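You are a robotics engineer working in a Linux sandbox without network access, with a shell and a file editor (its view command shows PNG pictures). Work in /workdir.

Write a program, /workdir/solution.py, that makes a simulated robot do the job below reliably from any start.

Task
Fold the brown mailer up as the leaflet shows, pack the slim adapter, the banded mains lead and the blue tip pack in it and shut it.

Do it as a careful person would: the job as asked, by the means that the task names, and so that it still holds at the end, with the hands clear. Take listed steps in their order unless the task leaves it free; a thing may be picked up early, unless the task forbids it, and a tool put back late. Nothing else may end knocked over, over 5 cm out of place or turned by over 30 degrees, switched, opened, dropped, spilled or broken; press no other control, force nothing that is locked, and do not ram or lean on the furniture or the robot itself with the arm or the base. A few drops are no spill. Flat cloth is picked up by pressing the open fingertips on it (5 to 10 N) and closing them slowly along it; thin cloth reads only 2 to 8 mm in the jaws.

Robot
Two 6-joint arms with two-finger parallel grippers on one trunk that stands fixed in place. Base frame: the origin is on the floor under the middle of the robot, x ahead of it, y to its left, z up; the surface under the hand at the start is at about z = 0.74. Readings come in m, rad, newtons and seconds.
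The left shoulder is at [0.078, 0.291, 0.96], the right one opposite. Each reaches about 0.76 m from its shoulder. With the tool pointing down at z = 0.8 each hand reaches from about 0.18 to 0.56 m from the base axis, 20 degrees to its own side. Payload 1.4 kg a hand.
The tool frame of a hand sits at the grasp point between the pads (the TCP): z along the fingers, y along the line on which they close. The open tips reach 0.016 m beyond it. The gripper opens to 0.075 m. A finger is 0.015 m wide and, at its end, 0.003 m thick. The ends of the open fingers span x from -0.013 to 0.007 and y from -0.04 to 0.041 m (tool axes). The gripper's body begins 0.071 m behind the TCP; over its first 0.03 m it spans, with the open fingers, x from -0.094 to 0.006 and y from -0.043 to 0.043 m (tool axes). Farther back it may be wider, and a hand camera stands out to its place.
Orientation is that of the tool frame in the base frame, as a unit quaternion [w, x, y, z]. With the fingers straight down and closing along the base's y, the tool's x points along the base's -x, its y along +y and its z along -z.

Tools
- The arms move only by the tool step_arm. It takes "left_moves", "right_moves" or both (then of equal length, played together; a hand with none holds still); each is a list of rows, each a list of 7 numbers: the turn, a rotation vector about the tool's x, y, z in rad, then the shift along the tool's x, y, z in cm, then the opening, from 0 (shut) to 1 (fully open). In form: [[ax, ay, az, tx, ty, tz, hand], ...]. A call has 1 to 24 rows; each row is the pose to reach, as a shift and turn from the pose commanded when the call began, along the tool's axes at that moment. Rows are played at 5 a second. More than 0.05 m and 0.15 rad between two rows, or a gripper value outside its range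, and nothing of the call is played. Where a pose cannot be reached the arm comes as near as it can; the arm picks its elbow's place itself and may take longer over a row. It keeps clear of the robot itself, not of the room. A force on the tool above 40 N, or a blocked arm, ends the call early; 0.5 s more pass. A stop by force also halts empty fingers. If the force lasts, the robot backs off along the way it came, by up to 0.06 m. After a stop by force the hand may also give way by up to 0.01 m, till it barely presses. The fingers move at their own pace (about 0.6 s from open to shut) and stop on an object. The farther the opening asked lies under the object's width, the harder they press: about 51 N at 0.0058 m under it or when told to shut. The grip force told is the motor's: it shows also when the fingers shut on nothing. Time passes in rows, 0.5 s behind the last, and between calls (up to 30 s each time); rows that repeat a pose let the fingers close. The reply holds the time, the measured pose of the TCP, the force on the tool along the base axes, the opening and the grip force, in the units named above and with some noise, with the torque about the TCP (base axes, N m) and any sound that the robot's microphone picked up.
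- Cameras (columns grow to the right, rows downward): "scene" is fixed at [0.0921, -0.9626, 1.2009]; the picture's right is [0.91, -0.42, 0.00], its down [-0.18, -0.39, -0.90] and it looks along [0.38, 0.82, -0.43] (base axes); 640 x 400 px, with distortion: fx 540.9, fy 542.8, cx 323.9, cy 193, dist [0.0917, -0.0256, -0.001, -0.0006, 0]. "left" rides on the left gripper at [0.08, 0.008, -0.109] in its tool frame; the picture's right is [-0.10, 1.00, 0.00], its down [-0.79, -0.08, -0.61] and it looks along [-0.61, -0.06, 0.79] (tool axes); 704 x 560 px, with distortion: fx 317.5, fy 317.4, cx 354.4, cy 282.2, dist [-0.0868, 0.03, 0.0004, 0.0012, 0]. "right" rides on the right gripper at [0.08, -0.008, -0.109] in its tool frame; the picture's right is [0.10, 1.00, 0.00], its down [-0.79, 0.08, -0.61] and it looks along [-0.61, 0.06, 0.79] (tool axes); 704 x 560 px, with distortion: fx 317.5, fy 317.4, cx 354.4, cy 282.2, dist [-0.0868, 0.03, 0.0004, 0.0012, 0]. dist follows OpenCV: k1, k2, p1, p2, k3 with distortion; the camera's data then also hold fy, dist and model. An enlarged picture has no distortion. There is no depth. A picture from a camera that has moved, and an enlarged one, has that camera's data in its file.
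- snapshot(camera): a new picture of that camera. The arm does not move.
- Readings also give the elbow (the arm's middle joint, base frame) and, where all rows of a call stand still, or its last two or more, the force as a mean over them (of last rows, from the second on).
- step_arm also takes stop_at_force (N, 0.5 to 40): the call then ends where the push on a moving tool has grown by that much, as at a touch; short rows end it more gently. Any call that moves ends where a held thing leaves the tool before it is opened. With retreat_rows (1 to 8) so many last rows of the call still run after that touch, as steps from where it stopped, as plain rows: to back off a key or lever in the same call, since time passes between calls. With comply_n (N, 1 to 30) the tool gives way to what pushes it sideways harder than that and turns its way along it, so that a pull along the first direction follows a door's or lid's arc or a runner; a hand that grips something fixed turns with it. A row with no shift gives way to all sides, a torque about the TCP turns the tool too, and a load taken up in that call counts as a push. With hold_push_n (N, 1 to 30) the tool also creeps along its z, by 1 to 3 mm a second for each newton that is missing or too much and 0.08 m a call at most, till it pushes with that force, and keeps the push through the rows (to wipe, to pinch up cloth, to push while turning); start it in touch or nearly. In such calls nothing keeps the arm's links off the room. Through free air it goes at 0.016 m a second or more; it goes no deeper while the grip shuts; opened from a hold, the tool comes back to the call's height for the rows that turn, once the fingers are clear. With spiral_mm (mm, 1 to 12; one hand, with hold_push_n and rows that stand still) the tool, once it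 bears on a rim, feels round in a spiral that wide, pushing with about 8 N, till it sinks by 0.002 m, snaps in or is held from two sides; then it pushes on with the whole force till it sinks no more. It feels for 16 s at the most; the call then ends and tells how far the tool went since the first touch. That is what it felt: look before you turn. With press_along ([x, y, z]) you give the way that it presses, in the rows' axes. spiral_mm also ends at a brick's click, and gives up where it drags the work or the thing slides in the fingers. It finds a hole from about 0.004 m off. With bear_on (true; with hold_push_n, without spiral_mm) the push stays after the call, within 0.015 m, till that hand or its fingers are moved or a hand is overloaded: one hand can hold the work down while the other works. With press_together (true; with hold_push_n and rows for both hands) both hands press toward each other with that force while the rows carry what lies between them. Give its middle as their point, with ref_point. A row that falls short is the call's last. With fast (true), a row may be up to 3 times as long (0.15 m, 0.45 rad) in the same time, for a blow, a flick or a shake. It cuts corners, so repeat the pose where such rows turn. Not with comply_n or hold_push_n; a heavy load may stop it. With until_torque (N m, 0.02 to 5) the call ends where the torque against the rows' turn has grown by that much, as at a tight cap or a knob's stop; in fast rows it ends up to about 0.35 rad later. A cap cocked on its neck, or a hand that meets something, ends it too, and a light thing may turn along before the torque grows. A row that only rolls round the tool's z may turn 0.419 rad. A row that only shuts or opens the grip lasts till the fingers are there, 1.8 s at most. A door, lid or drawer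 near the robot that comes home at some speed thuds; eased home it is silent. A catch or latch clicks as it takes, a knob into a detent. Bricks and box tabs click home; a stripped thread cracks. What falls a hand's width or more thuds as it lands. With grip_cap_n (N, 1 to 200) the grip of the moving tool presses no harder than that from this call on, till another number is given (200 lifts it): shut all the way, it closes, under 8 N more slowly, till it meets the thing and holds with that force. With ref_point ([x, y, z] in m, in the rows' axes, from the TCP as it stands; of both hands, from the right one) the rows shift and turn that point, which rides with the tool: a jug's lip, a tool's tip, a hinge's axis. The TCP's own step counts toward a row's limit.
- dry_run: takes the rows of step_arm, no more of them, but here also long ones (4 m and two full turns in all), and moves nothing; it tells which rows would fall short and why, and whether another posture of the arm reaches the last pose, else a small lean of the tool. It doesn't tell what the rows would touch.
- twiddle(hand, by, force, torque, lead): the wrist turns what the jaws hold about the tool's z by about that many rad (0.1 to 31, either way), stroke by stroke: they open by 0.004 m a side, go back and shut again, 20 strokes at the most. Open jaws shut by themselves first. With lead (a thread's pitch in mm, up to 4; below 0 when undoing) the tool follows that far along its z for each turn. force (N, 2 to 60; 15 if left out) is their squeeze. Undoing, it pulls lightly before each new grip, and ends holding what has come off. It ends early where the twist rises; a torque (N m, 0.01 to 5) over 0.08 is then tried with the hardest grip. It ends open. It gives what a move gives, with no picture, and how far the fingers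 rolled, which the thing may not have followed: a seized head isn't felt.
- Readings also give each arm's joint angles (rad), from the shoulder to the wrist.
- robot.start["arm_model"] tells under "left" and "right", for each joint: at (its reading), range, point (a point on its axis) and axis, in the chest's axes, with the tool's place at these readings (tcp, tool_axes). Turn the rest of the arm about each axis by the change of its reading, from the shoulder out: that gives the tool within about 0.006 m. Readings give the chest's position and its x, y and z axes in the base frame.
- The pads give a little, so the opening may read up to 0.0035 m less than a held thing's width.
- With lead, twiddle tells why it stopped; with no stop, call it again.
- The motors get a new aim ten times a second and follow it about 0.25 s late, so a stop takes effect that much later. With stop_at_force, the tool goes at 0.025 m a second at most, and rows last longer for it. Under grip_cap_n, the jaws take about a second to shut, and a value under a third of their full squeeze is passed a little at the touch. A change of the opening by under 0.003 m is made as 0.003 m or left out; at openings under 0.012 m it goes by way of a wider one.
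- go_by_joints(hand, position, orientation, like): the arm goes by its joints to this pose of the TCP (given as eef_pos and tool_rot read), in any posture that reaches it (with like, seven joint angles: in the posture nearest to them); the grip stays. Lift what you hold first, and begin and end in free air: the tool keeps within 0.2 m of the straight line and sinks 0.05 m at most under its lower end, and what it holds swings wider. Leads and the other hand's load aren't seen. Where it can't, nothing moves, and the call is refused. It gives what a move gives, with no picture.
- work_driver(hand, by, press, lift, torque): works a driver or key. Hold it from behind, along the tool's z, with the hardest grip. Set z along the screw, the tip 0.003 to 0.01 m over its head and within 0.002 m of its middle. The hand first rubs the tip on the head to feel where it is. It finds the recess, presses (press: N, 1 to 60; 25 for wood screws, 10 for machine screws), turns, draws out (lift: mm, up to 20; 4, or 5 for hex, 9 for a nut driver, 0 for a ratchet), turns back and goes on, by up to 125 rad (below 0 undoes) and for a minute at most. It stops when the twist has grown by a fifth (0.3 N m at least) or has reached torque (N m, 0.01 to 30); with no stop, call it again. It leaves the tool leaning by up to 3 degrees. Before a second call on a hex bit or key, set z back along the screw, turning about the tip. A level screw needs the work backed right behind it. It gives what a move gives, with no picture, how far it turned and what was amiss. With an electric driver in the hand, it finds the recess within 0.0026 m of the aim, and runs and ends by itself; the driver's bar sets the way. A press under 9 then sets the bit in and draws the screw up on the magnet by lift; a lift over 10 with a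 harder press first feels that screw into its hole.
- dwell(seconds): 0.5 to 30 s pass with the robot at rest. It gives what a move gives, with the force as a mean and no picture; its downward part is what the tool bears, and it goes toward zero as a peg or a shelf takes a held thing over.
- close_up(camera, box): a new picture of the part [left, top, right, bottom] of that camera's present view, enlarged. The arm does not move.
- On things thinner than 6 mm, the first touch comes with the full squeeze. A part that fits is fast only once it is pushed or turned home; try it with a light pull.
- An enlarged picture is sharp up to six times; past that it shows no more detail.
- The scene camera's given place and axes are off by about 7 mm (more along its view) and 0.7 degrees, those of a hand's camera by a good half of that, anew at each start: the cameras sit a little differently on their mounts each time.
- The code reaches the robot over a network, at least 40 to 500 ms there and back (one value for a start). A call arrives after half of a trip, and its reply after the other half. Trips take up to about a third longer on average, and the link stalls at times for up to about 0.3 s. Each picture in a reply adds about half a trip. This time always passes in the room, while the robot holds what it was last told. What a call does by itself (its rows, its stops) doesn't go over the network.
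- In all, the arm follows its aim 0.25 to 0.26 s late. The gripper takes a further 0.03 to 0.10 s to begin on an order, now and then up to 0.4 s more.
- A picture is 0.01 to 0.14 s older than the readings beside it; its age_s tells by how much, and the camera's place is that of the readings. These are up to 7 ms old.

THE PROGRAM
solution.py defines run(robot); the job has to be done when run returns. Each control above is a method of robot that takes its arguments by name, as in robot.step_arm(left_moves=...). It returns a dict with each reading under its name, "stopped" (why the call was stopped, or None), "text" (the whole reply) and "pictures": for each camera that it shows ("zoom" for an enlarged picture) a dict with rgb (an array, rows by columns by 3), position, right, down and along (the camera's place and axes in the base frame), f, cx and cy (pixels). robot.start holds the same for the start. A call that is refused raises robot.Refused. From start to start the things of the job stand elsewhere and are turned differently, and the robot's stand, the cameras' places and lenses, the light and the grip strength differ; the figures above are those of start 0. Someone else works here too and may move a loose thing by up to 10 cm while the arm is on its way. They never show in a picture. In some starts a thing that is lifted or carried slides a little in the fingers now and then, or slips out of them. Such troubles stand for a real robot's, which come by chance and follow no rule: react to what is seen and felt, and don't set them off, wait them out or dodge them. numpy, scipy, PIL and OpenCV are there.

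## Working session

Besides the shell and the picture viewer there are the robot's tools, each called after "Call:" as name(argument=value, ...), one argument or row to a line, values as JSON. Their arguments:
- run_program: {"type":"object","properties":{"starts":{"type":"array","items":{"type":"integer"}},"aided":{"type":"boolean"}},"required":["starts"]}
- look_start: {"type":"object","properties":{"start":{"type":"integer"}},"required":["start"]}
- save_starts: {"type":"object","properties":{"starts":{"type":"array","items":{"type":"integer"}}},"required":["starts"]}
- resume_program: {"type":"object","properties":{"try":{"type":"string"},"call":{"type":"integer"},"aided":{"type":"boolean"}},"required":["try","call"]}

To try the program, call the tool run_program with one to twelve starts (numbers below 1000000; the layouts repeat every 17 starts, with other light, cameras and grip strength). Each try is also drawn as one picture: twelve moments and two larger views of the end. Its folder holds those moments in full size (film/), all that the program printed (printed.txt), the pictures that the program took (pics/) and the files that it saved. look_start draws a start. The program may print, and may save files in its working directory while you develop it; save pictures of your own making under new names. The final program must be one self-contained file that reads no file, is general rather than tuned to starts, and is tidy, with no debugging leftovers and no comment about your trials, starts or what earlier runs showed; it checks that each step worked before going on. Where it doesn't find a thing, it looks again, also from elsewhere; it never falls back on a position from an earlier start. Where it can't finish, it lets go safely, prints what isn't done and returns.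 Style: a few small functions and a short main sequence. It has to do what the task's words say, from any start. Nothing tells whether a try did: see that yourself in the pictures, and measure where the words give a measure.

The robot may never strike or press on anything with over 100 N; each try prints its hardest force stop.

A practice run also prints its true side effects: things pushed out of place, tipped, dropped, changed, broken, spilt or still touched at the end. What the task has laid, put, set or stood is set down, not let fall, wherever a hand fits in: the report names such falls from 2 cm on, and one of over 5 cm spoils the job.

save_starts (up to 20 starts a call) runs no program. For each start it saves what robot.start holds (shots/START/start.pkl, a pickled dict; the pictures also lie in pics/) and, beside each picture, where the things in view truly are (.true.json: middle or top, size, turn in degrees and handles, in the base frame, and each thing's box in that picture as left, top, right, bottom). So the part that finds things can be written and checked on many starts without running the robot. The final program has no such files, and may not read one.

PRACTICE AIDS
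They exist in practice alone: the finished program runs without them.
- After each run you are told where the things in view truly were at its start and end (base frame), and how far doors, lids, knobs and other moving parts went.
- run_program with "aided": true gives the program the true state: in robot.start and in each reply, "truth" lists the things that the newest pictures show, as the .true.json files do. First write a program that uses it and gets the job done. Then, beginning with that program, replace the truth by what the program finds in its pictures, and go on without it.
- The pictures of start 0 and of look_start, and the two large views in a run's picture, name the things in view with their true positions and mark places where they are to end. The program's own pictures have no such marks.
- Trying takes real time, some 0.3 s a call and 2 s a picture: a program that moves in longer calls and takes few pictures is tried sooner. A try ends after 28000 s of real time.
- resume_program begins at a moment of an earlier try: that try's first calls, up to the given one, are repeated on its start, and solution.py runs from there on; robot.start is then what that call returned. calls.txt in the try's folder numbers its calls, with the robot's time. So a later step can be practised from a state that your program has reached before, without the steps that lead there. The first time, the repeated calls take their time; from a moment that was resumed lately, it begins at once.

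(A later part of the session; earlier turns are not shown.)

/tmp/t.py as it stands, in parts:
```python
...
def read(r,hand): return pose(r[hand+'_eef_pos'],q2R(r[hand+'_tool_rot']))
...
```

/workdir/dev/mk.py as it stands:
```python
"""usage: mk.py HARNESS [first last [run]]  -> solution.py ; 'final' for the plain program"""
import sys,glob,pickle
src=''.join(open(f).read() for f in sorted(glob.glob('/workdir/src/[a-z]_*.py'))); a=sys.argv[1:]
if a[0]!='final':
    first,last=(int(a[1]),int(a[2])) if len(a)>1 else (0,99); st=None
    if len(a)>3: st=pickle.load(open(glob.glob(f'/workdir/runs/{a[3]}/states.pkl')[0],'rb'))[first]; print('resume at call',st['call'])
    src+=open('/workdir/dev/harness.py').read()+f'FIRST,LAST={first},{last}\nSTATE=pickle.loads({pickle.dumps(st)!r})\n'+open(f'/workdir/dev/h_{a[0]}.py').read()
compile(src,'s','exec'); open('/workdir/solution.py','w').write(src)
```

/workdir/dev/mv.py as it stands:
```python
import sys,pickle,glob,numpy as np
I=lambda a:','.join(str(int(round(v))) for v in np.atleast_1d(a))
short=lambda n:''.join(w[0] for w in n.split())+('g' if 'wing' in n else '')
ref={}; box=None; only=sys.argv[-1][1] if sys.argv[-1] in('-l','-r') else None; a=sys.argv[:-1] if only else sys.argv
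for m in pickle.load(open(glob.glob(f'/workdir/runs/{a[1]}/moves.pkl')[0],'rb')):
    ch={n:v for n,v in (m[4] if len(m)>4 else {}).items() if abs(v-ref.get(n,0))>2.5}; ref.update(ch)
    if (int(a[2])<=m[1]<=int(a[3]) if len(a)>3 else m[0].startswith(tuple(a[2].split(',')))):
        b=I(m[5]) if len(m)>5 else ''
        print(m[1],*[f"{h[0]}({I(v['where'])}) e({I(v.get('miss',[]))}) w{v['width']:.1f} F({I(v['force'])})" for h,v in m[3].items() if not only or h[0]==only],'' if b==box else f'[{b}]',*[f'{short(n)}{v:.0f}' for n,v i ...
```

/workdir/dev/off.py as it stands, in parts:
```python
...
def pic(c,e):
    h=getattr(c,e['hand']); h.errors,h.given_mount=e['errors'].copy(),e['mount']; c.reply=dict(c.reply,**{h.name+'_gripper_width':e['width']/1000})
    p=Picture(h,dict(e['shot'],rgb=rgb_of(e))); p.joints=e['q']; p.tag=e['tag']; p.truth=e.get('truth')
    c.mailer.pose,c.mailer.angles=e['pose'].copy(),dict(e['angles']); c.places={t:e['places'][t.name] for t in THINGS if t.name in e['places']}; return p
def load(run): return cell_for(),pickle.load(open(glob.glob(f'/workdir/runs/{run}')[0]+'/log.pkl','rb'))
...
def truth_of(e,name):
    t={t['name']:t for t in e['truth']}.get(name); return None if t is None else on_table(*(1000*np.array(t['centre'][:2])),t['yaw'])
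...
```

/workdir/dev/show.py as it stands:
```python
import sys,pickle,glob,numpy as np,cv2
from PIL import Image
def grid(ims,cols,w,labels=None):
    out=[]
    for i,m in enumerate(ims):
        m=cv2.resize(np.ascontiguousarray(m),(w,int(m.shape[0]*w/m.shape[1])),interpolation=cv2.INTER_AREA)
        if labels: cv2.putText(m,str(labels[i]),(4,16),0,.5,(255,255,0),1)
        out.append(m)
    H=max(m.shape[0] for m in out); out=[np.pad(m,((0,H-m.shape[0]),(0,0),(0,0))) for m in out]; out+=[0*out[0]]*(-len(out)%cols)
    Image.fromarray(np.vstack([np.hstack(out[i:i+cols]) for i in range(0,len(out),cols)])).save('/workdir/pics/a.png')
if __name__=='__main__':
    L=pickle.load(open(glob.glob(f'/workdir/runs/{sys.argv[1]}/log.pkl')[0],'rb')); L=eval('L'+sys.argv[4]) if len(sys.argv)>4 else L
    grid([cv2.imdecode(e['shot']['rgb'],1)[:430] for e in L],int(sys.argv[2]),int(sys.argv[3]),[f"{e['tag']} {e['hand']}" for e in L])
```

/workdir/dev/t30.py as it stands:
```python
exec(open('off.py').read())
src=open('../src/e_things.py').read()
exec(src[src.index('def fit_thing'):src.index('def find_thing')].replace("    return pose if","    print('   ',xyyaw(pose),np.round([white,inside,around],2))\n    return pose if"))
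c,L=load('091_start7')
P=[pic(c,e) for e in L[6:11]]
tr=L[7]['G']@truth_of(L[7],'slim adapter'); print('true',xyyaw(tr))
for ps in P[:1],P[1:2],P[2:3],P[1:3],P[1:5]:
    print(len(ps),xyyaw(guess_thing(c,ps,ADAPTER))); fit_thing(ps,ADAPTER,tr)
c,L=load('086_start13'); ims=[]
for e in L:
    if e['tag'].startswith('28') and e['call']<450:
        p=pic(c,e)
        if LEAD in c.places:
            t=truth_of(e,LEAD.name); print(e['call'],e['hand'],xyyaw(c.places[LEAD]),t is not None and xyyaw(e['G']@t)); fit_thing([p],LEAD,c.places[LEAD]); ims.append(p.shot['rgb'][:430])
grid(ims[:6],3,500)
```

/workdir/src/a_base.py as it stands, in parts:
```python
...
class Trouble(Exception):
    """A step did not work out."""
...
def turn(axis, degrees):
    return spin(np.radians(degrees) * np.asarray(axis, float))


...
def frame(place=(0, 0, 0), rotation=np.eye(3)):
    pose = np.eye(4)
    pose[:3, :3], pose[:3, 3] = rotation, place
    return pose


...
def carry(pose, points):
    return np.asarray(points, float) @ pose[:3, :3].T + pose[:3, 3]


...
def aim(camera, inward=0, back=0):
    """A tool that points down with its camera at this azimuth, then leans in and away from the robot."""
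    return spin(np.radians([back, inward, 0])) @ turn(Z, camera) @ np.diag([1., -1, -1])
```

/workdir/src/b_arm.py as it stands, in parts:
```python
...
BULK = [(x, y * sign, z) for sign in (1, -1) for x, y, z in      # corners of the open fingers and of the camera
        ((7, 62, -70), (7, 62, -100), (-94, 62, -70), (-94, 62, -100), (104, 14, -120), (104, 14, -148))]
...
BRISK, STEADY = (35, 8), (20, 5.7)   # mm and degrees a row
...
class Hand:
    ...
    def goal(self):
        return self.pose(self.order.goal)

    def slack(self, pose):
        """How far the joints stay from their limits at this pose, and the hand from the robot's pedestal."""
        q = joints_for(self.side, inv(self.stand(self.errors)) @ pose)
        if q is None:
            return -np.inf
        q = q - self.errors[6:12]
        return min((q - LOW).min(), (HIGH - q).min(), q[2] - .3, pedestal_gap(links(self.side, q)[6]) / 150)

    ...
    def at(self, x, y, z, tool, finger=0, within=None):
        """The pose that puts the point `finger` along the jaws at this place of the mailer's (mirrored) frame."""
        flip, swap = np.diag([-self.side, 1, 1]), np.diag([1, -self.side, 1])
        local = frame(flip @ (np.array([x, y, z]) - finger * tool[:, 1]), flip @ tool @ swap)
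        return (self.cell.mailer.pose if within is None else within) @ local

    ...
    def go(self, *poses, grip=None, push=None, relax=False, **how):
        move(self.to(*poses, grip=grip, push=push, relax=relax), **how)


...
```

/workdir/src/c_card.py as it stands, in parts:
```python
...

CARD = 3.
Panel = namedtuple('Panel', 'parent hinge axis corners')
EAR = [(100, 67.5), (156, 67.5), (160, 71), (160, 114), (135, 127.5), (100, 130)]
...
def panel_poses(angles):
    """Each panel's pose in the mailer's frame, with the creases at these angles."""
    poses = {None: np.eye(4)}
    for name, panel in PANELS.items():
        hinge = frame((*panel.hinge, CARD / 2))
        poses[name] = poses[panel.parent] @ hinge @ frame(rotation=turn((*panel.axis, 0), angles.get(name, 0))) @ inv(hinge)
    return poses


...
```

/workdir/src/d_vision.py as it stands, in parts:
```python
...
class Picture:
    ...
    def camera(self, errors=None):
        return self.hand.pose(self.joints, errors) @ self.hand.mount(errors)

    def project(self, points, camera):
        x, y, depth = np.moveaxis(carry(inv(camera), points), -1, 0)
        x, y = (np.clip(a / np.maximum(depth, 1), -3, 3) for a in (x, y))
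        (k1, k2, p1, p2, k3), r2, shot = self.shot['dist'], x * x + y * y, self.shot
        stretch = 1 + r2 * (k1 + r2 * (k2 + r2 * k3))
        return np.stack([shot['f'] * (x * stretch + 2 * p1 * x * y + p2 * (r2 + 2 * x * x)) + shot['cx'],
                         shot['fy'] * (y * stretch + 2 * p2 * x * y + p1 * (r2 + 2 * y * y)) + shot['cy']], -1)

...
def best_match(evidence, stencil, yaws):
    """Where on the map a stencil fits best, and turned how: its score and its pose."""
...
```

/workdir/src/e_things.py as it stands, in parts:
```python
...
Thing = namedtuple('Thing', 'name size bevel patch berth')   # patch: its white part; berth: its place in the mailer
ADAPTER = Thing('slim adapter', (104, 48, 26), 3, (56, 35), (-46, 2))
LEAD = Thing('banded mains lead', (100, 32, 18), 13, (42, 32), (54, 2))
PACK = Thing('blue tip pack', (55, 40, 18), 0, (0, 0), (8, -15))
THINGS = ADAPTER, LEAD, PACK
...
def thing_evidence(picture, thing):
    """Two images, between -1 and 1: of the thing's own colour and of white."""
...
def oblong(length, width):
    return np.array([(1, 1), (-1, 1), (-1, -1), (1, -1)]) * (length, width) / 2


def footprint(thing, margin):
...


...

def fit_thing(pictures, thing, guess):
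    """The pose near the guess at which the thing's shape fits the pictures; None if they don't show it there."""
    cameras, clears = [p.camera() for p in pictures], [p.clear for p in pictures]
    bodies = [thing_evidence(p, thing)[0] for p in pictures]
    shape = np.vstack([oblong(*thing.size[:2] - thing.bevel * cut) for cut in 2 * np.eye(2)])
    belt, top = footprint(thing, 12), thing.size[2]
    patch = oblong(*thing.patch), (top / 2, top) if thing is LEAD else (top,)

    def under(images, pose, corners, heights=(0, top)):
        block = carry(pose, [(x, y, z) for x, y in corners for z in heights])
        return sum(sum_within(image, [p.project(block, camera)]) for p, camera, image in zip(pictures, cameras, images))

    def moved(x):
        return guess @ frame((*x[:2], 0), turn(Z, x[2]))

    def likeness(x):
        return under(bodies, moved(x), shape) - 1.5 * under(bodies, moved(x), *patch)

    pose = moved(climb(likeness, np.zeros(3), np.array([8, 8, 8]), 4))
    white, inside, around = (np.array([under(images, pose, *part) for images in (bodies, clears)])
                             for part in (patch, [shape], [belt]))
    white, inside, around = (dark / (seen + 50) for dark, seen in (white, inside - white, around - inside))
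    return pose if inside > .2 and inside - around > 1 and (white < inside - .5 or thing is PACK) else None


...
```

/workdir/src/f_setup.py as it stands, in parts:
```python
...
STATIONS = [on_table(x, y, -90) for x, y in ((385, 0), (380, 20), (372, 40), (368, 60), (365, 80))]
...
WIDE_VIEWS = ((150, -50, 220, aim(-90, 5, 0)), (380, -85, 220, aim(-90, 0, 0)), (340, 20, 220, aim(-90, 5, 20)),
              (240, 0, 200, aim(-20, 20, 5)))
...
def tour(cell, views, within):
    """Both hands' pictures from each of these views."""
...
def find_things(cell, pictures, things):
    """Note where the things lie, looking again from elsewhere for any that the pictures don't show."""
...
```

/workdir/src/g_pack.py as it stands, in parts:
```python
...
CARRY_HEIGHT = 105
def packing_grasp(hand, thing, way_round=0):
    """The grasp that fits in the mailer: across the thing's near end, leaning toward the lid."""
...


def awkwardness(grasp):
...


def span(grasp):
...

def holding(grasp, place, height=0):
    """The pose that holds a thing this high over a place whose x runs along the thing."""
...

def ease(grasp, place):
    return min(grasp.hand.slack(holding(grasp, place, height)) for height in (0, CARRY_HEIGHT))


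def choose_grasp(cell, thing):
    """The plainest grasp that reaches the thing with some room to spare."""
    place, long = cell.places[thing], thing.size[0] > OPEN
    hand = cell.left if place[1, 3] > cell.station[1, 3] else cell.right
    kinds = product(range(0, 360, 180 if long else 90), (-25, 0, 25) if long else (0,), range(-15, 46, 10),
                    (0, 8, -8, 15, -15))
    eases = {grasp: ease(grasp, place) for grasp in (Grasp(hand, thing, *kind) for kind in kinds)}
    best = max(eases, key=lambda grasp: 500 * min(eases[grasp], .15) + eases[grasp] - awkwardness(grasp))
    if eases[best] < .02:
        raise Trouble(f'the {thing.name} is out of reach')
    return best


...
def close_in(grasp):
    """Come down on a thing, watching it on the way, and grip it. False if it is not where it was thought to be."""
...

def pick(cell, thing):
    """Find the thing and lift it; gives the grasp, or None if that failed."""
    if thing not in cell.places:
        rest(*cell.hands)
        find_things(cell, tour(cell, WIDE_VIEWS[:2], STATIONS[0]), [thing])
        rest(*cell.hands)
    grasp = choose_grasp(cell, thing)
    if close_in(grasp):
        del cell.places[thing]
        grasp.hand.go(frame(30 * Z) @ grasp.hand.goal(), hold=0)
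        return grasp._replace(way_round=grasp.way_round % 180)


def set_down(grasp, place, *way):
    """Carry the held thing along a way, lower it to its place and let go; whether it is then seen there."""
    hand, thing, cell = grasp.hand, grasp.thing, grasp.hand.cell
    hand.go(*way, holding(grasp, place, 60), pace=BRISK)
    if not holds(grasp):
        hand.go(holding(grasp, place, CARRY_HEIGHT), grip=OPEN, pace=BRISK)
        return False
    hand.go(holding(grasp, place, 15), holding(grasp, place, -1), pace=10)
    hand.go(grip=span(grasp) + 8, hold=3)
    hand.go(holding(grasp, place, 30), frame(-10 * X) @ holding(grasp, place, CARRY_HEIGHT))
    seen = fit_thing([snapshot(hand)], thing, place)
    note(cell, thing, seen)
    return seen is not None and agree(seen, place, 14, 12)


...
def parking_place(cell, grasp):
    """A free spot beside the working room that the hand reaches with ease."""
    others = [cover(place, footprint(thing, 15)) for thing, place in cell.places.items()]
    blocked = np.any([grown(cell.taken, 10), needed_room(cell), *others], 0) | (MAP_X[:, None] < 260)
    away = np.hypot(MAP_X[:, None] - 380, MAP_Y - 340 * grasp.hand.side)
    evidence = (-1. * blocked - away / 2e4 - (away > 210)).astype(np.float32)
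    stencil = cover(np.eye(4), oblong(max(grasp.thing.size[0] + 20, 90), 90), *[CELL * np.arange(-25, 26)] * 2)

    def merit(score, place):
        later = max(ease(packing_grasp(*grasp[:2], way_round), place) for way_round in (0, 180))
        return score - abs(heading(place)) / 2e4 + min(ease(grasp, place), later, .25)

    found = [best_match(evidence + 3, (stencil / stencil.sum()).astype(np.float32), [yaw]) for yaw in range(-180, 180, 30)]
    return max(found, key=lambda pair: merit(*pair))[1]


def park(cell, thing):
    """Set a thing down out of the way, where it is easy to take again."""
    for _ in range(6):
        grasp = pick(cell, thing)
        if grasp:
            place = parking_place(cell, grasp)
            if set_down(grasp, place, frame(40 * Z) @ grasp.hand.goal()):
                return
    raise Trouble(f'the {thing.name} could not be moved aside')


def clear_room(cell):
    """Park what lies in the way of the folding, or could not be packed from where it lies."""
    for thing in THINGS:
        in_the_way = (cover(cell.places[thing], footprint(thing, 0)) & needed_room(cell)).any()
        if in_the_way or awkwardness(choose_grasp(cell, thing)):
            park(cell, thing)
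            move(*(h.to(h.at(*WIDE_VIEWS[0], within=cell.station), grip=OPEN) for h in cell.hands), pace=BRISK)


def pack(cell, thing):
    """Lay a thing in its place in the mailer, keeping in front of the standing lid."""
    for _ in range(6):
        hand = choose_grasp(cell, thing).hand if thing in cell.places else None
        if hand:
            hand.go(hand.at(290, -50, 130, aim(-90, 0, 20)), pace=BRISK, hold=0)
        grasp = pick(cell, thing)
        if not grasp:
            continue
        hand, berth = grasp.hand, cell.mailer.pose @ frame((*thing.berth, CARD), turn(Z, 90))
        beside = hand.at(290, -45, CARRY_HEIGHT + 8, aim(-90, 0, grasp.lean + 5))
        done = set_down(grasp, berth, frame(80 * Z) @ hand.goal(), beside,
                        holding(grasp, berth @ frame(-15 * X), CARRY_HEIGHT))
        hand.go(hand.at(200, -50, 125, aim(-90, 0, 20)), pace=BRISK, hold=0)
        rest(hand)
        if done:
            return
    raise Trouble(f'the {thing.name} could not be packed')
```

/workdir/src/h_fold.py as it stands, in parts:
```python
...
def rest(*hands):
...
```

View /workdir/pics/a.png

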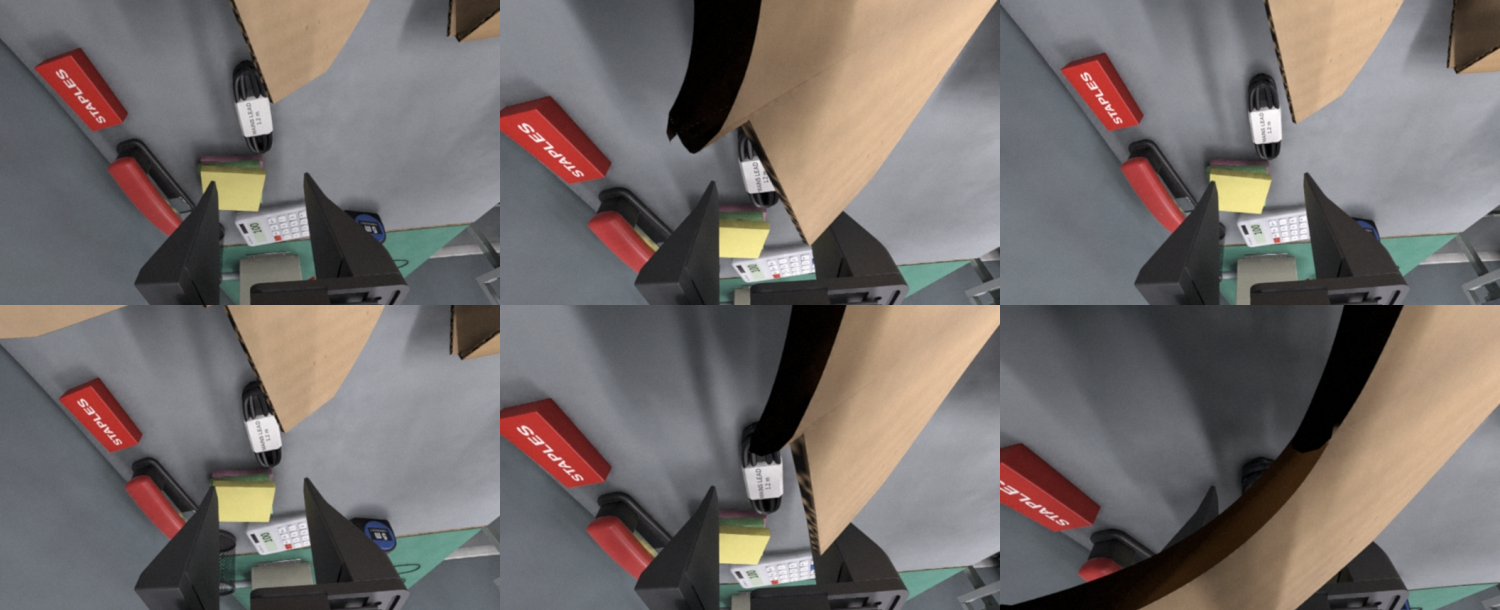

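```bash
cd /workdir/dev; cat > t31.py <<'E'
exec(open('off.py').read())
c,L=load('091_start7')
print([(e['tag'],e['call'],e['hand']) for e in L])
P=[pic(c,e) for e in L[3:9]]
ims=[]
for p in P[3:6]:
    ims.append(p.shot['rgb'][:430])
for p in P[3:6]:
    b,w=thing_evidence(p,ADAPTER); ims.append((np.dstack([b,w,0*b])[:430]*127+128).astype(np.uint8))
grid(ims,3,560)
E
python3 t31.py
```

```text
[('22.half_rest:l', 306, 'left'), ('27.let_go_wall:l', 347, 'left'), ('27.let_go_wall:l', 349, 'right'), ('28.pack:s', 353, 'left'), ('28.pack:s', 355, 'left'), ('28.pack:s', 357, 'left'), ('28.pack:s', 365, 'left'), ('28.pack:s', 370, 'left'), ('28.pack:s', 371, 'right'), ('28.pack:s', 373, 'left'), ('28.pack:s', 374, 'right'), ('28.pack:s', 376, 'left'), ('28.pack:s', 377, 'right'), ('28.pack:s', 379, 'left'), ('28.pack:s', 380, 'right'), ('28.pack:s', 382, 'left'), ('28.pack:s', 383, 'right'), ('28.pack:s', 385, 'left'), ('28.pack:s', 386, 'right'), ('28.pack:s', 388, 'left'), ('28.pack:s', 389, 'right'), ('28.pack:s', 391, 'left'), ('28.pack:s', 392, 'right')]
```

View /workdir/pics/a.png

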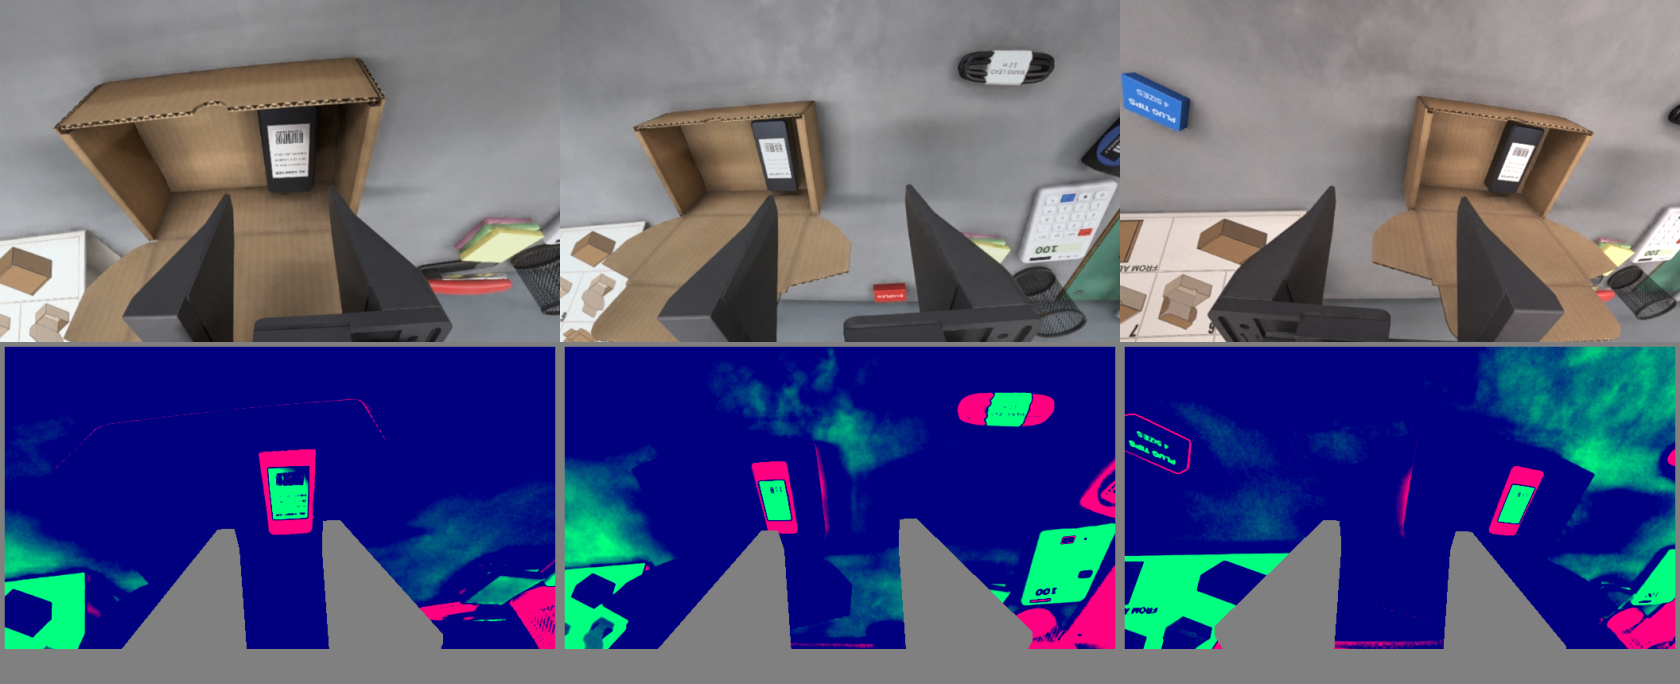

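```bash
cd /workdir; python3 - <<'E'
import re
p='src/e_things.py'; s=open(p).read()
s=s.replace("(56, 35), (-46, 2))","(56, 35), (-46, 2))").replace("(42, 32), (54, 2))","(42, 32), (5, 2))").replace("(0, 0), (8, -15))","(0, 0), (50, -15))")
s=s.replace('''def fit_thing(pictures, thing, guess):
    """The pose near the guess at which the thing's shape fits the pictures; None if they don't show it there."""
    cameras, clears = [p.camera() for p in pictures], [p.clear for p in pictures]
    bodies = [thing_evidence(p, thing)[0] for p in pictures]
''','''def in_sight(picture, place):
    """1 where a picture can show what lies at this place: in the mailer, that is through its opening."""
    mailer = picture.hand.cell.mailer
    if not mailer.holds(place):
        return picture.clear
    opening = carry(mailer.pose, np.c_[oblong(190, 124), np.full(4, WALL)])
    pixels = picture.project(opening, picture.camera()).astype(np.int32)
    return picture.clear * cv2.fillConvexPoly(np.zeros_like(picture.clear), pixels, 1)


def fit_thing(pictures, thing, guess):
    """The pose near the guess at which the thing's shape fits the pictures; None if they don't show it there."""
    cameras, clears = [p.camera() for p in pictures], [in_sight(p, guess) for p in pictures]
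    bodies = [thing_evidence(p, thing)[0] * clear for p, clear in zip(pictures, clears)]
''')
open(p,'w').write(s)
p='src/c_card.py'; s=open(p).read()
s=s.replace("CARD = 3.\n","CARD, WALL = 3., 69.      # the card's thickness and the folded mailer's height\n")
s=s.replace('''        poses[name] = poses[panel.parent] @ hinge @ frame(rotation=turn((*panel.axis, 0), angles.get(name, 0))) @ inv(hinge)
''','''        fold = frame(rotation=turn((*panel.axis, 0), angles.get(name, 0)))
        poses[name] = poses[panel.parent] @ hinge @ fold @ inv(hinge)
''')
s+='''
    def stands(self):
        return self.angles['back'] > 45

    def holds(self, place):
        x, y, _ = carry(inv(self.pose), place[:3, 3])
        return self.stands() and abs(x) < 95 and abs(y) < 64
'''
open(p,'w').write(s)
p='src/g_pack.py'; s=open(p).read()
s=s.replace('''def ease(grasp, place):
    return min(grasp.hand.slack(holding(grasp, place, height)) for height in (0, CARRY_HEIGHT))


def choose_grasp(cell, thing):
    """The plainest grasp that reaches the thing with some room to spare."""
''','''def lid_gap(pose, mailer):
    """How far a hand stays beside or in front of the lid of a mailer that stands here."""
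    x, y, _ = carry(inv(mailer) @ pose, BULK).T
    return max(np.abs(x).min() - 160, 50 - y.max())


def ease(grasp, place, mailer=None):
    """The room that a grasp leaves to the arm's limits and, if there is one, to the standing mailer."""
    poses = [holding(grasp, place, height) for height in (0, CARRY_HEIGHT)]
    return min(*map(grasp.hand.slack, poses), 1 if mailer is None else lid_gap(poses[0], mailer) / 150)


def choose_grasp(cell, thing, mailer=None):
    """The plainest grasp that reaches the thing with some room to spare; None if there is none."""
''')
s=s.replace("eases = {grasp: ease(grasp, place) for","eases = {grasp: ease(grasp, place, mailer) for")
s=s.replace('''    if eases[best] < .02:
        raise Trouble(f'the {thing.name} is out of reach')
    return best
''','''    return best if eases[best] > .02 else None
''')
a=s.index('def pick('); b=s.index('def set_down(')
s=s[:a]+'''def locate(cell, thing):
    """Where the thing lies; it is looked for if that is not known."""
    if thing not in cell.places:
        rest(*cell.hands)
        find_things(cell, tour(cell, WIDE_VIEWS[:2], STATIONS[0]), [thing])
        rest(*cell.hands)
    return cell.places[thing]


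def pick(cell, thing):
    """Lift a thing; gives the grasp, or None if that failed."""
    grasp = choose_grasp(cell, thing, cell.mailer.pose if cell.mailer.stands() else None)
    if not grasp:
        raise Trouble(f'the {thing.name} is out of reach')
    if cell.mailer.stands():
        grasp.hand.go(grasp.hand.at(290, -50, 130, aim(-90, 0, 20)), pace=BRISK, hold=0)
    if close_in(grasp):
        del cell.places[thing]
        grasp.hand.go(frame(30 * Z) @ grasp.hand.goal(), hold=0)
        return grasp._replace(way_round=grasp.way_round % 180)


'''+s[b:]
s=s.replace("hand.go(grip=span(grasp) + 8, hold=3)","hand.go(grip=span(grasp) + 6, hold=3)")
s=s.replace("later = max(ease(packing_grasp(*grasp[:2], way_round), place) for way_round in (0, 180))","later = max(ease(packing_grasp(*grasp[:2], way_round), place, cell.station) for way_round in (0, 180))")
s=s.replace('''    found = [best_match(evidence + 3, (stencil / stencil.sum()).astype(np.float32), [yaw]) for yaw in range(-180, 180, 30)]
''','''    stencil = (stencil / stencil.sum()).astype(np.float32)
    found = [best_match(evidence + 3, stencil, [yaw]) for yaw in range(-180, 180, 30)]
''')
s=s.replace('''    for _ in range(6):
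        grasp = pick(cell, thing)
        if grasp:
            place''','''    for _ in range(6):
        locate(cell, thing)
        grasp = pick(cell, thing)
        if grasp:
            place''')
s=s.replace('''        if in_the_way or awkwardness(choose_grasp(cell, thing)):
''','''        grasp = choose_grasp(cell, thing, cell.station)
        if in_the_way or not grasp or awkwardness(grasp):
''')
a=s.index('def pack(')
s=s[:a]+'''def pack(cell, thing):
    """Lay a thing in its place in the mailer, keeping in front of the standing lid."""
    for _ in range(6):
        if cell.mailer.holds(locate(cell, thing)):
            return
        grasp = pick(cell, thing)
        if grasp:
            hand, berth = grasp.hand, cell.mailer.pose @ frame((*thing.berth, CARD), turn(Z, 90))
            beside = hand.at(290, -45, CARRY_HEIGHT + 8, aim(-90, 0, grasp.lean + 5))
            set_down(grasp, berth, frame(80 * Z) @ hand.goal(), beside,
                     holding(grasp, berth @ frame(-15 * X), CARRY_HEIGHT))
            hand.go(hand.at(200, -50, 125, aim(-90, 0, 20)), pace=BRISK, hold=0)
            rest(hand)
    raise Trouble(f'the {thing.name} could not be packed')
'''
open(p,'w').write(s)
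E
python3 dev/mk.py truth 28 99 091_start7; cd dev; python3 t30.py 2>&1 | head -12; cat t17.py
```

```text
resume at call 350
true [385.99  38.18 177.33]
1 [400.  36.   0.]
    [388.99  38.04 177.83] [-0.97  0.6  -0.99]
1 [388.  36.   0.]
    [384.95  37.22 174.83] [-0.95  0.31 -0.96]
1 [388.  44.   0.]
    [ 384.06   39.77 -179.67] [-0.94  0.22 -0.97]
2 [388.  40.   0.]
    [384.99  38.22 178.83] [-0.96  0.24 -0.98]
4 [388.  36.   0.]
    [385.02  38.72 176.33] [-0.97  0.15 -0.99]
407 left [540.  312.   87.5] [540.05 295.21 -87.86]
exec(open('off.py').read())
import json,geo
def M(T): T=T@inv(TIP); T=T.copy(); T[:3,3]/=1000; return T
c=cell_for(0)
def G(th):
    try: g=choose_grasp(c,th); return g[2:] if awkwardness(g) else '.', round(ease(g,c.places[th]),2)
    except Trouble: return 'NO',xyyaw(c.places[th])
for s in range(17):
    T={}
    for f in glob.glob(f'/workdir/shots/{s}/pics/*.true.json'):
        for t in json.load(open(f))['things']: T[t['name']]=t
    F=lambda n:on_table(*(1000*np.array(T[n]['centre'][:2])),T[n]['yaw'])
    c.places={th:F(th.name) for th in THINGS}; c.mailer.pose=F('brown mailer'); c.station=STATIONS[2]; tool=aim(-50,5,8); o=[]
    rec=[]; move=lambda *legs,**k:rec.append(legs); drag_blank(c)
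    o=[(round(min(l.hand.slack(Q) for legs in rec[:2]+rec[4:5] for l in legs if l.hand is h for Q in l.poses),2),round(1000*min(geo.gap(geo.arm_parts(h.name,M(l.poses[0]),0)[:-1],geo.PLATE)[0] for l in rec[1] if l.hand is h))) for h in c.hands]
    o.append((0,round(1000*geo.gap(*[geo.arm_parts(l.hand.name,M(l.poses[0]),0) for l in rec[1]])[0])))
    print(s,*[G(th) for th in THINGS],np.array(o).ravel())
for v in WIDE_VIEWS+CLOSE_VIEWS: print([round(h.slack(h.at(*v,within=S)),2) for h in c.hands for S in (STATIONS[0],STATIONS[-1])],end=' ')
```

```bash
cd /workdir/dev; cat > t31.py <<'E'
exec(open('off.py').read())
c,L=load('091_start7')
P=[pic(c,e) for e in L[6:9]]
tr=L[7]['G']@truth_of(L[7],'slim adapter')
print([t for t in L[7]['truth'] if 'adapter' in t['name']])
ims=[]
for p in P:
    im=p.shot['rgb'].copy(); im=(255*(im/255.)**.6).astype(np.uint8); m=in_sight(p,tr); im[m==0]//=2
    px=p.project(carry(tr,[(x,y,z) for x,y in oblong(104,48) for z in (0,26)]),p.camera())
    u,v=px.mean(0).astype(int); k=4; im=cv2.resize(im[v-80:v+80,u-70:u+70],None,fx=k,fy=k,interpolation=cv2.INTER_CUBIC)
    for a in px: cv2.circle(im,tuple(((a-(u-70,v-80))*k).astype(int).tolist()),4,(0,255,0),-1)
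    ims.append(im)
grid(ims,3,450)
E
python3 t31.py
```

```text
[{'name': 'slim adapter', 'centre': [0.387, 0.038, 0.756], 'size': [0.104, 0.048, 0.026], 'yaw': 177.0, 'tilt': 0, 'foot_top_z': [0.743, 0.769]}]
```

View /workdir/pics/a.png

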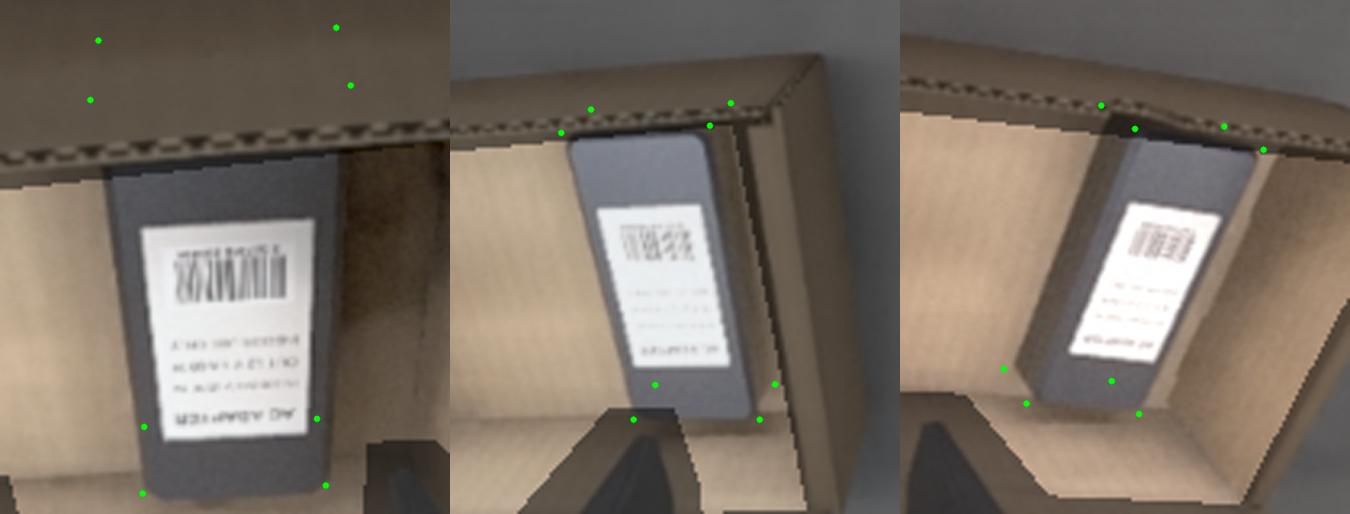

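```bash
cd /workdir; python3 - <<'E'
p='src/e_things.py'; s=open(p).read()
s=s.replace('''    belt, top = footprint(thing, 12), thing.size[2]
''','''    belt, top = footprint(thing, 12), thing.size[2]
    foot = .8 * top * pictures[0].hand.cell.mailer.holds(guess)      # in the mailer its sides mirror the card
''').replace("def under(images, pose, corners, heights=(0, top)):","def under(images, pose, corners, heights=(foot, top)):")
open(p,'w').write(s)
E
python3 dev/mk.py truth 28 99 091_start7; cd dev; python3 t30.py 2>&1 | head -11
```

```text
resume at call 350
true [385.99  38.18 177.33]
1 [400.  36.   0.]
    [388.99  38.04 177.83] [-0.97  0.6  -0.99]
1 [388.  36.   0.]
    [385.44  37.2  176.33] [-0.97  0.55 -0.97]
1 [388.  44.   0.]
    [385.02  38.72 177.33] [-0.96  0.6  -0.97]
2 [388.  40.   0.]
    [384.99  38.22 178.83] [-0.96  0.56 -0.99]
4 [388.  36.   0.]
    [384.99  38.22 177.83] [-0.97  0.51 -0.96]
```

Call:
resume_program(
  try="091_start7",
  call=350,
  aided=true,
)

```text
start 7: the program ran to its end; ended at 742 s after 139 calls; force stops 0; side effects: none; picture: runs/092_start7/film.png
truly, at the start (base frame, m): brown mailer middle [0.348, -0.08, 0.741], turned -88.0 degrees; slim adapter middle [0.368, 0.275, 0.753], turned -109.0 degrees; brown mailer inside top [0.352, -0.08, 0.743], turned -88.0 degrees; banded mains lead middle [0.486, 0.251, 0.749], turned 69.0 degrees; blue tip pack middle [0.344, -0.424, 0.749], turned -116.0 degrees; brown mailer right front ear middle [0.255, -0.212, 0.741], turned to -0.0 degrees (shut 90.0, open 0.0); brown mailer right outer wall middle [0.352, -0.217, 0.741], turned to 0.0 degrees (shut 90.0, open 0.0); brown mailer front wall middle [0.25, -0.083, 0.741], turned to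 0.0 degrees (shut 90.0, open 0.0); brown mailer right wall top middle [0.353, -0.254, 0.741], turned to 0.0 degrees (shut 90.0, open 0.0); brown mailer left front ear middle [0.247, 0.046, 0.741], turned to -0.0 degrees (shut 90.0, open 0.0); brown mailer left wall top middle [0.342, 0.095, 0.741], turned to 0.0 degrees (shut 90.0, open 0.0); brown mailer right inner wall middle [0.355, -0.291, 0.741], turned to 0.0 degrees (shut 90.0, open 0.0); brown mailer left inner wall middle [0.341, 0.132, 0.741], turned to 0.0 degrees (shut 90.0, open 0.0); brown mailer left outer wall middle [0.343, 0.058, 0.741], turned to 0.0 degrees (shut 90.0, open 0.0); brown mailer right back ear middle [0.449, -0.205, 0.741], turned to 0.0 degrees (shut 90.0, open 0.0); brown mailer back wall middle [0.446, -0.076, 0.741], turned to -0.0 degrees (shut 90.0, open 0.0)
truly, at the end (base frame, m): brown mailer middle [0.412, 0.066, 0.741], turned -91.0 degrees; slim adapter middle [0.412, 0.115, 0.756], turned 177.0 degrees; brown mailer inside top [0.416, 0.066, 0.743], turned -91.0 degrees; banded mains lead middle [0.412, 0.063, 0.752], turned 176.0 degrees; blue tip pack middle [0.39, 0.014, 0.752], turned 0.0 degrees; brown mailer tuck flap middle [0.363, 0.067, 0.895], turned to 64.4 degrees (shut 90.0, open 0.0); brown mailer left lid wing middle [0.416, 0.157, 0.84], turned to 92.6 degrees (shut 90.0, open 0.0); brown mailer left wall top middle [0.414, 0.166, 0.81], turned to 80.3 degrees (shut 90.0, open 0.0); brown mailer lid middle [0.434, 0.066, 0.856], turned to 40.2 degrees (shut 90.0, open 0.0); brown mailer left front ear middle [0.379, 0.167, 0.774], turned to 89.6 degrees (shut 90.0, open 0.0); brown mailer left inner wall middle [0.414, 0.163, 0.777], turned to 99.0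 degrees (shut 90.0, open 0.0); brown mailer left outer wall middle [0.414, 0.17, 0.776], turned to 89.7 degrees (shut 90.0, open 0.0); brown mailer right lid wing middle [0.412, -0.025, 0.84], turned to 92.1 degrees (shut 90.0, open 0.0); brown mailer front wall middle [0.348, 0.067, 0.775], turned to 89.5 degrees (shut 90.0, open 0.0); brown mailer right wall top middle [0.41, -0.034, 0.81], turned to 81.6 degrees (shut 90.0, open 0.0); brown mailer right front ear middle [0.375, -0.033, 0.774], turned to 89.6 degrees (shut 90.0, open 0.0)
truly, parts that move: brown mailer right front ear turns from 90 (shut) to 0 (open) degrees: -0 at the start, -0 to 89.9 on the way, 89.6 at the end; brown mailer right outer wall turns from 90 (shut) to 0 (open) degrees: 0 at the start, 0 to 90.3 on the way, 89.7 at the end; brown mailer front wall turns from 90 (shut) to 0 (open) degrees: 0 at the start, 0 to 89.5 on the way, 89.5 at the end; brown mailer right wall top turns from 90 (shut) to 0 (open) degrees: 0 at the start, 0 to 81.6 on the way, 81.6 at the end; brown mailer left front ear turns from 90 (shut) to 0 (open) degrees: -0 at the start, -0 to 90.6 on the way, 89.6 at the end; brown mailer left wall top turns from 90 (shut) to 0 (open) degrees: 0 at the start, -0.3 to 97.9 on the way, 80.3 at the end; brown mailer right inner wall turns from 90 (shut) to 0 (open) degrees: 0 at the start, 0 to 99.8 on the way, 97.7 at the end; brown mailer left inner wall turns from 90 (shut) to 0 (open) degrees: 0 at the start, 0 to 108.2 on the way, 99 at the end
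  slim a (0, -25, 15, 0) True aim [388.7  35.2  -0.5] true off [ -1.6   0.  179.9] seen off [-2.   1.5 -1. ]
28.pack:s 370 [-2.  -2.  -1.1] 
  banded (0, -25, 15, 0) False aim [386.1 -13.9  -1.6] true off [ -1.8   0.  176.9] seen off None
29.pack:b 404 [ 0. -0.  0.] 
  blue t (0, 0, 15, 0) True aim [367.9 -58.4  -1.6] true off [-4.3 -0.3  0.8] seen off [-5.  -3.5  0. ]
30.pack:b 424 [ 4.  -0.9  1.1] 
31.bend_wings:lr 437 [ 3.  -1.   1.3] rwg57 lwg56
32.crease_wings:lr 450 [-0.  -4.  -0.2] rwg92 lwg93
33.bend_tuck:r 460 [-1.   1.   0.2] l1 t33
34.lower_lid:r 478 [ 1.  -1.   0.1] l35 t64
35.press_lid:r 489 [-81.7  33.8  -1.7] l40
t 742 calls 489 real 341
```

```bash
cd /workdir/dev; python3 mv.py 092_start7 33.,34.,35.; grep -n "def lower_lid" -A48 exp.py | head -90
```

```text
451 r(30,61,261) e(-1,9,-5) w74.7 F(-4,-1,-3) [0,0,0]
452 r(30,58,218) e(0,0,-7) w74.7 F(0,1,1) 
453 r(29,59,218) e(-1,1,-7) w2.0 F(-1,0,3) [0,2,0] t8
454 r(27,31,200) e(-2,-1,-2) w2.0 F(-1,0,6) [0,2,1] l4 t69
455 r(30,46,214) e(0,1,-4) w2.0 F(-3,-2,0) [-1,1,0] l1 t36
456 r(29,45,216) e(-1,0,-3) w37.0 F(-4,-2,-1) [-1,1,1] t33
457 r(196,-17,230) e(6,3,0) w37.0 F(3,0,0) [-1,1,0]
458 l(195,-36,199) e(-2,1,-1) w75.0 F(-3,0,-1) r(163,-40,199) e(0,0,-1) w75.0 F(-4,0,-2) 
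461 l(194,-37,199) e(-1,0,-1) w0.0 F(-1,2,-2) r(8,58,240) e(-6,0,-1) w0.0 F(-4,-3,-3) [0,0,0]
462 r(14,44,230) e(-1,-2,-1) w0.0 F(4,3,2) 
463 l(194,-37,199) e(-1,0,-1) w0.0 F(-2,1,-1) r(13,14,216) e(-1,1,-2) w0.0 F(4,3,4)  l11 t37
464 l(194,-37,199) e(-1,0,-1) w0.0 F(-3,1,0) r(14,-27,194) e(-1,1,-2) w0.0 F(5,2,3)  l29 t40
465 l(194,-36,199) e(-1,0,-1) w0.0 F(-2,2,-1) r(15,-37,157) e(-1,-9,-3) w75.0 F(0,0,4)  l47 t50
466 l(-6,80,32) e(0,-3,-4) w0.0 F(-7,2,1) 
467 l(-6,72,26) e(-1,2,2) w0.0 F(7,-2,-3) 
468 l(-6,71,27) e(-1,2,2) w0.0 F(6,-1,-3) r(16,-39,133) e(0,-8,-3) w75.0 F(-2,0,5)  l53 t64
469 l(-6,70,26) e(-1,1,1) w0.0 F(2,1,-1) r(17,-30,119) e(0,-6,-5) w75.0 F(0,3,1)  t87
470 l(-6,70,27) e(-1,1,2) w0.0 F(1,1,-1) r(17,-15,110) e(0,0,-3) w75.0 F(-7,-2,2)  t109
471 l(-6,72,27) e(-1,3,2) w0.0 F(6,-2,-2) r(16,-14,94) e(0,2,-2) w75.0 F(-7,-2,2)  l60 t113
472 l(-6,72,27) e(-1,3,2) w0.0 F(6,-1,-2) r(15,-12,96) e(0,5,8) w75.0 F(-6,-2,9) 
473 l(-6,72,27) e(-1,3,2) w0.0 F(6,-1,-2) r(13,-17,92) e(-1,9,8) w75.0 F(2,0,9)  l64
474 r(14,-27,151) e(-2,1,1) w75.0 F(0,-1,-3) [1,-1,0] l42 t69
475 l(161,55,130) e(-1,-1,6) w0.0 F(5,0,1) 
476 l(194,-37,200) e(0,0,0) w75.0 F(0,1,-2) r(167,-42,199) e(0,-1,-1) w75.0 F(1,1,-1)  l35 t64
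479 r(29,-37,132) e(6,-5,-3) w0.0 F(0,-2,4) [-63,23,0] l50 t68
480 r(34,-44,91) e(9,-11,-7) w0.0 F(-1,-3,4) [-66,25,0] l62 t76
481 r(35,-47,77) e(10,-10,-8) w0.0 F(0,-1,4)  l67
482 r(36,-50,67) e(11,-10,-8) w0.0 F(0,-1,4) 
483 r(39,-54,57) e(14,-14,-13) w0.0 F(0,-1,2) 
484 r(46,-62,47) e(21,-22,-23) w0.0 F(0,-1,2) 
485 r(46,-61,47) e(21,-21,-23) w0.0 F(-1,-3,0) 
486 r(25,-37,121) e(0,2,1) w0.0 F(1,0,-2) [-82,34,-1] l40 t64
487 l(196,-35,203) e(0,1,3) w75.0 F(2,0,-1) r(165,-38,201) e(1,3,1) w75.0 F(0,0,-2) [-82,34,-2]
```

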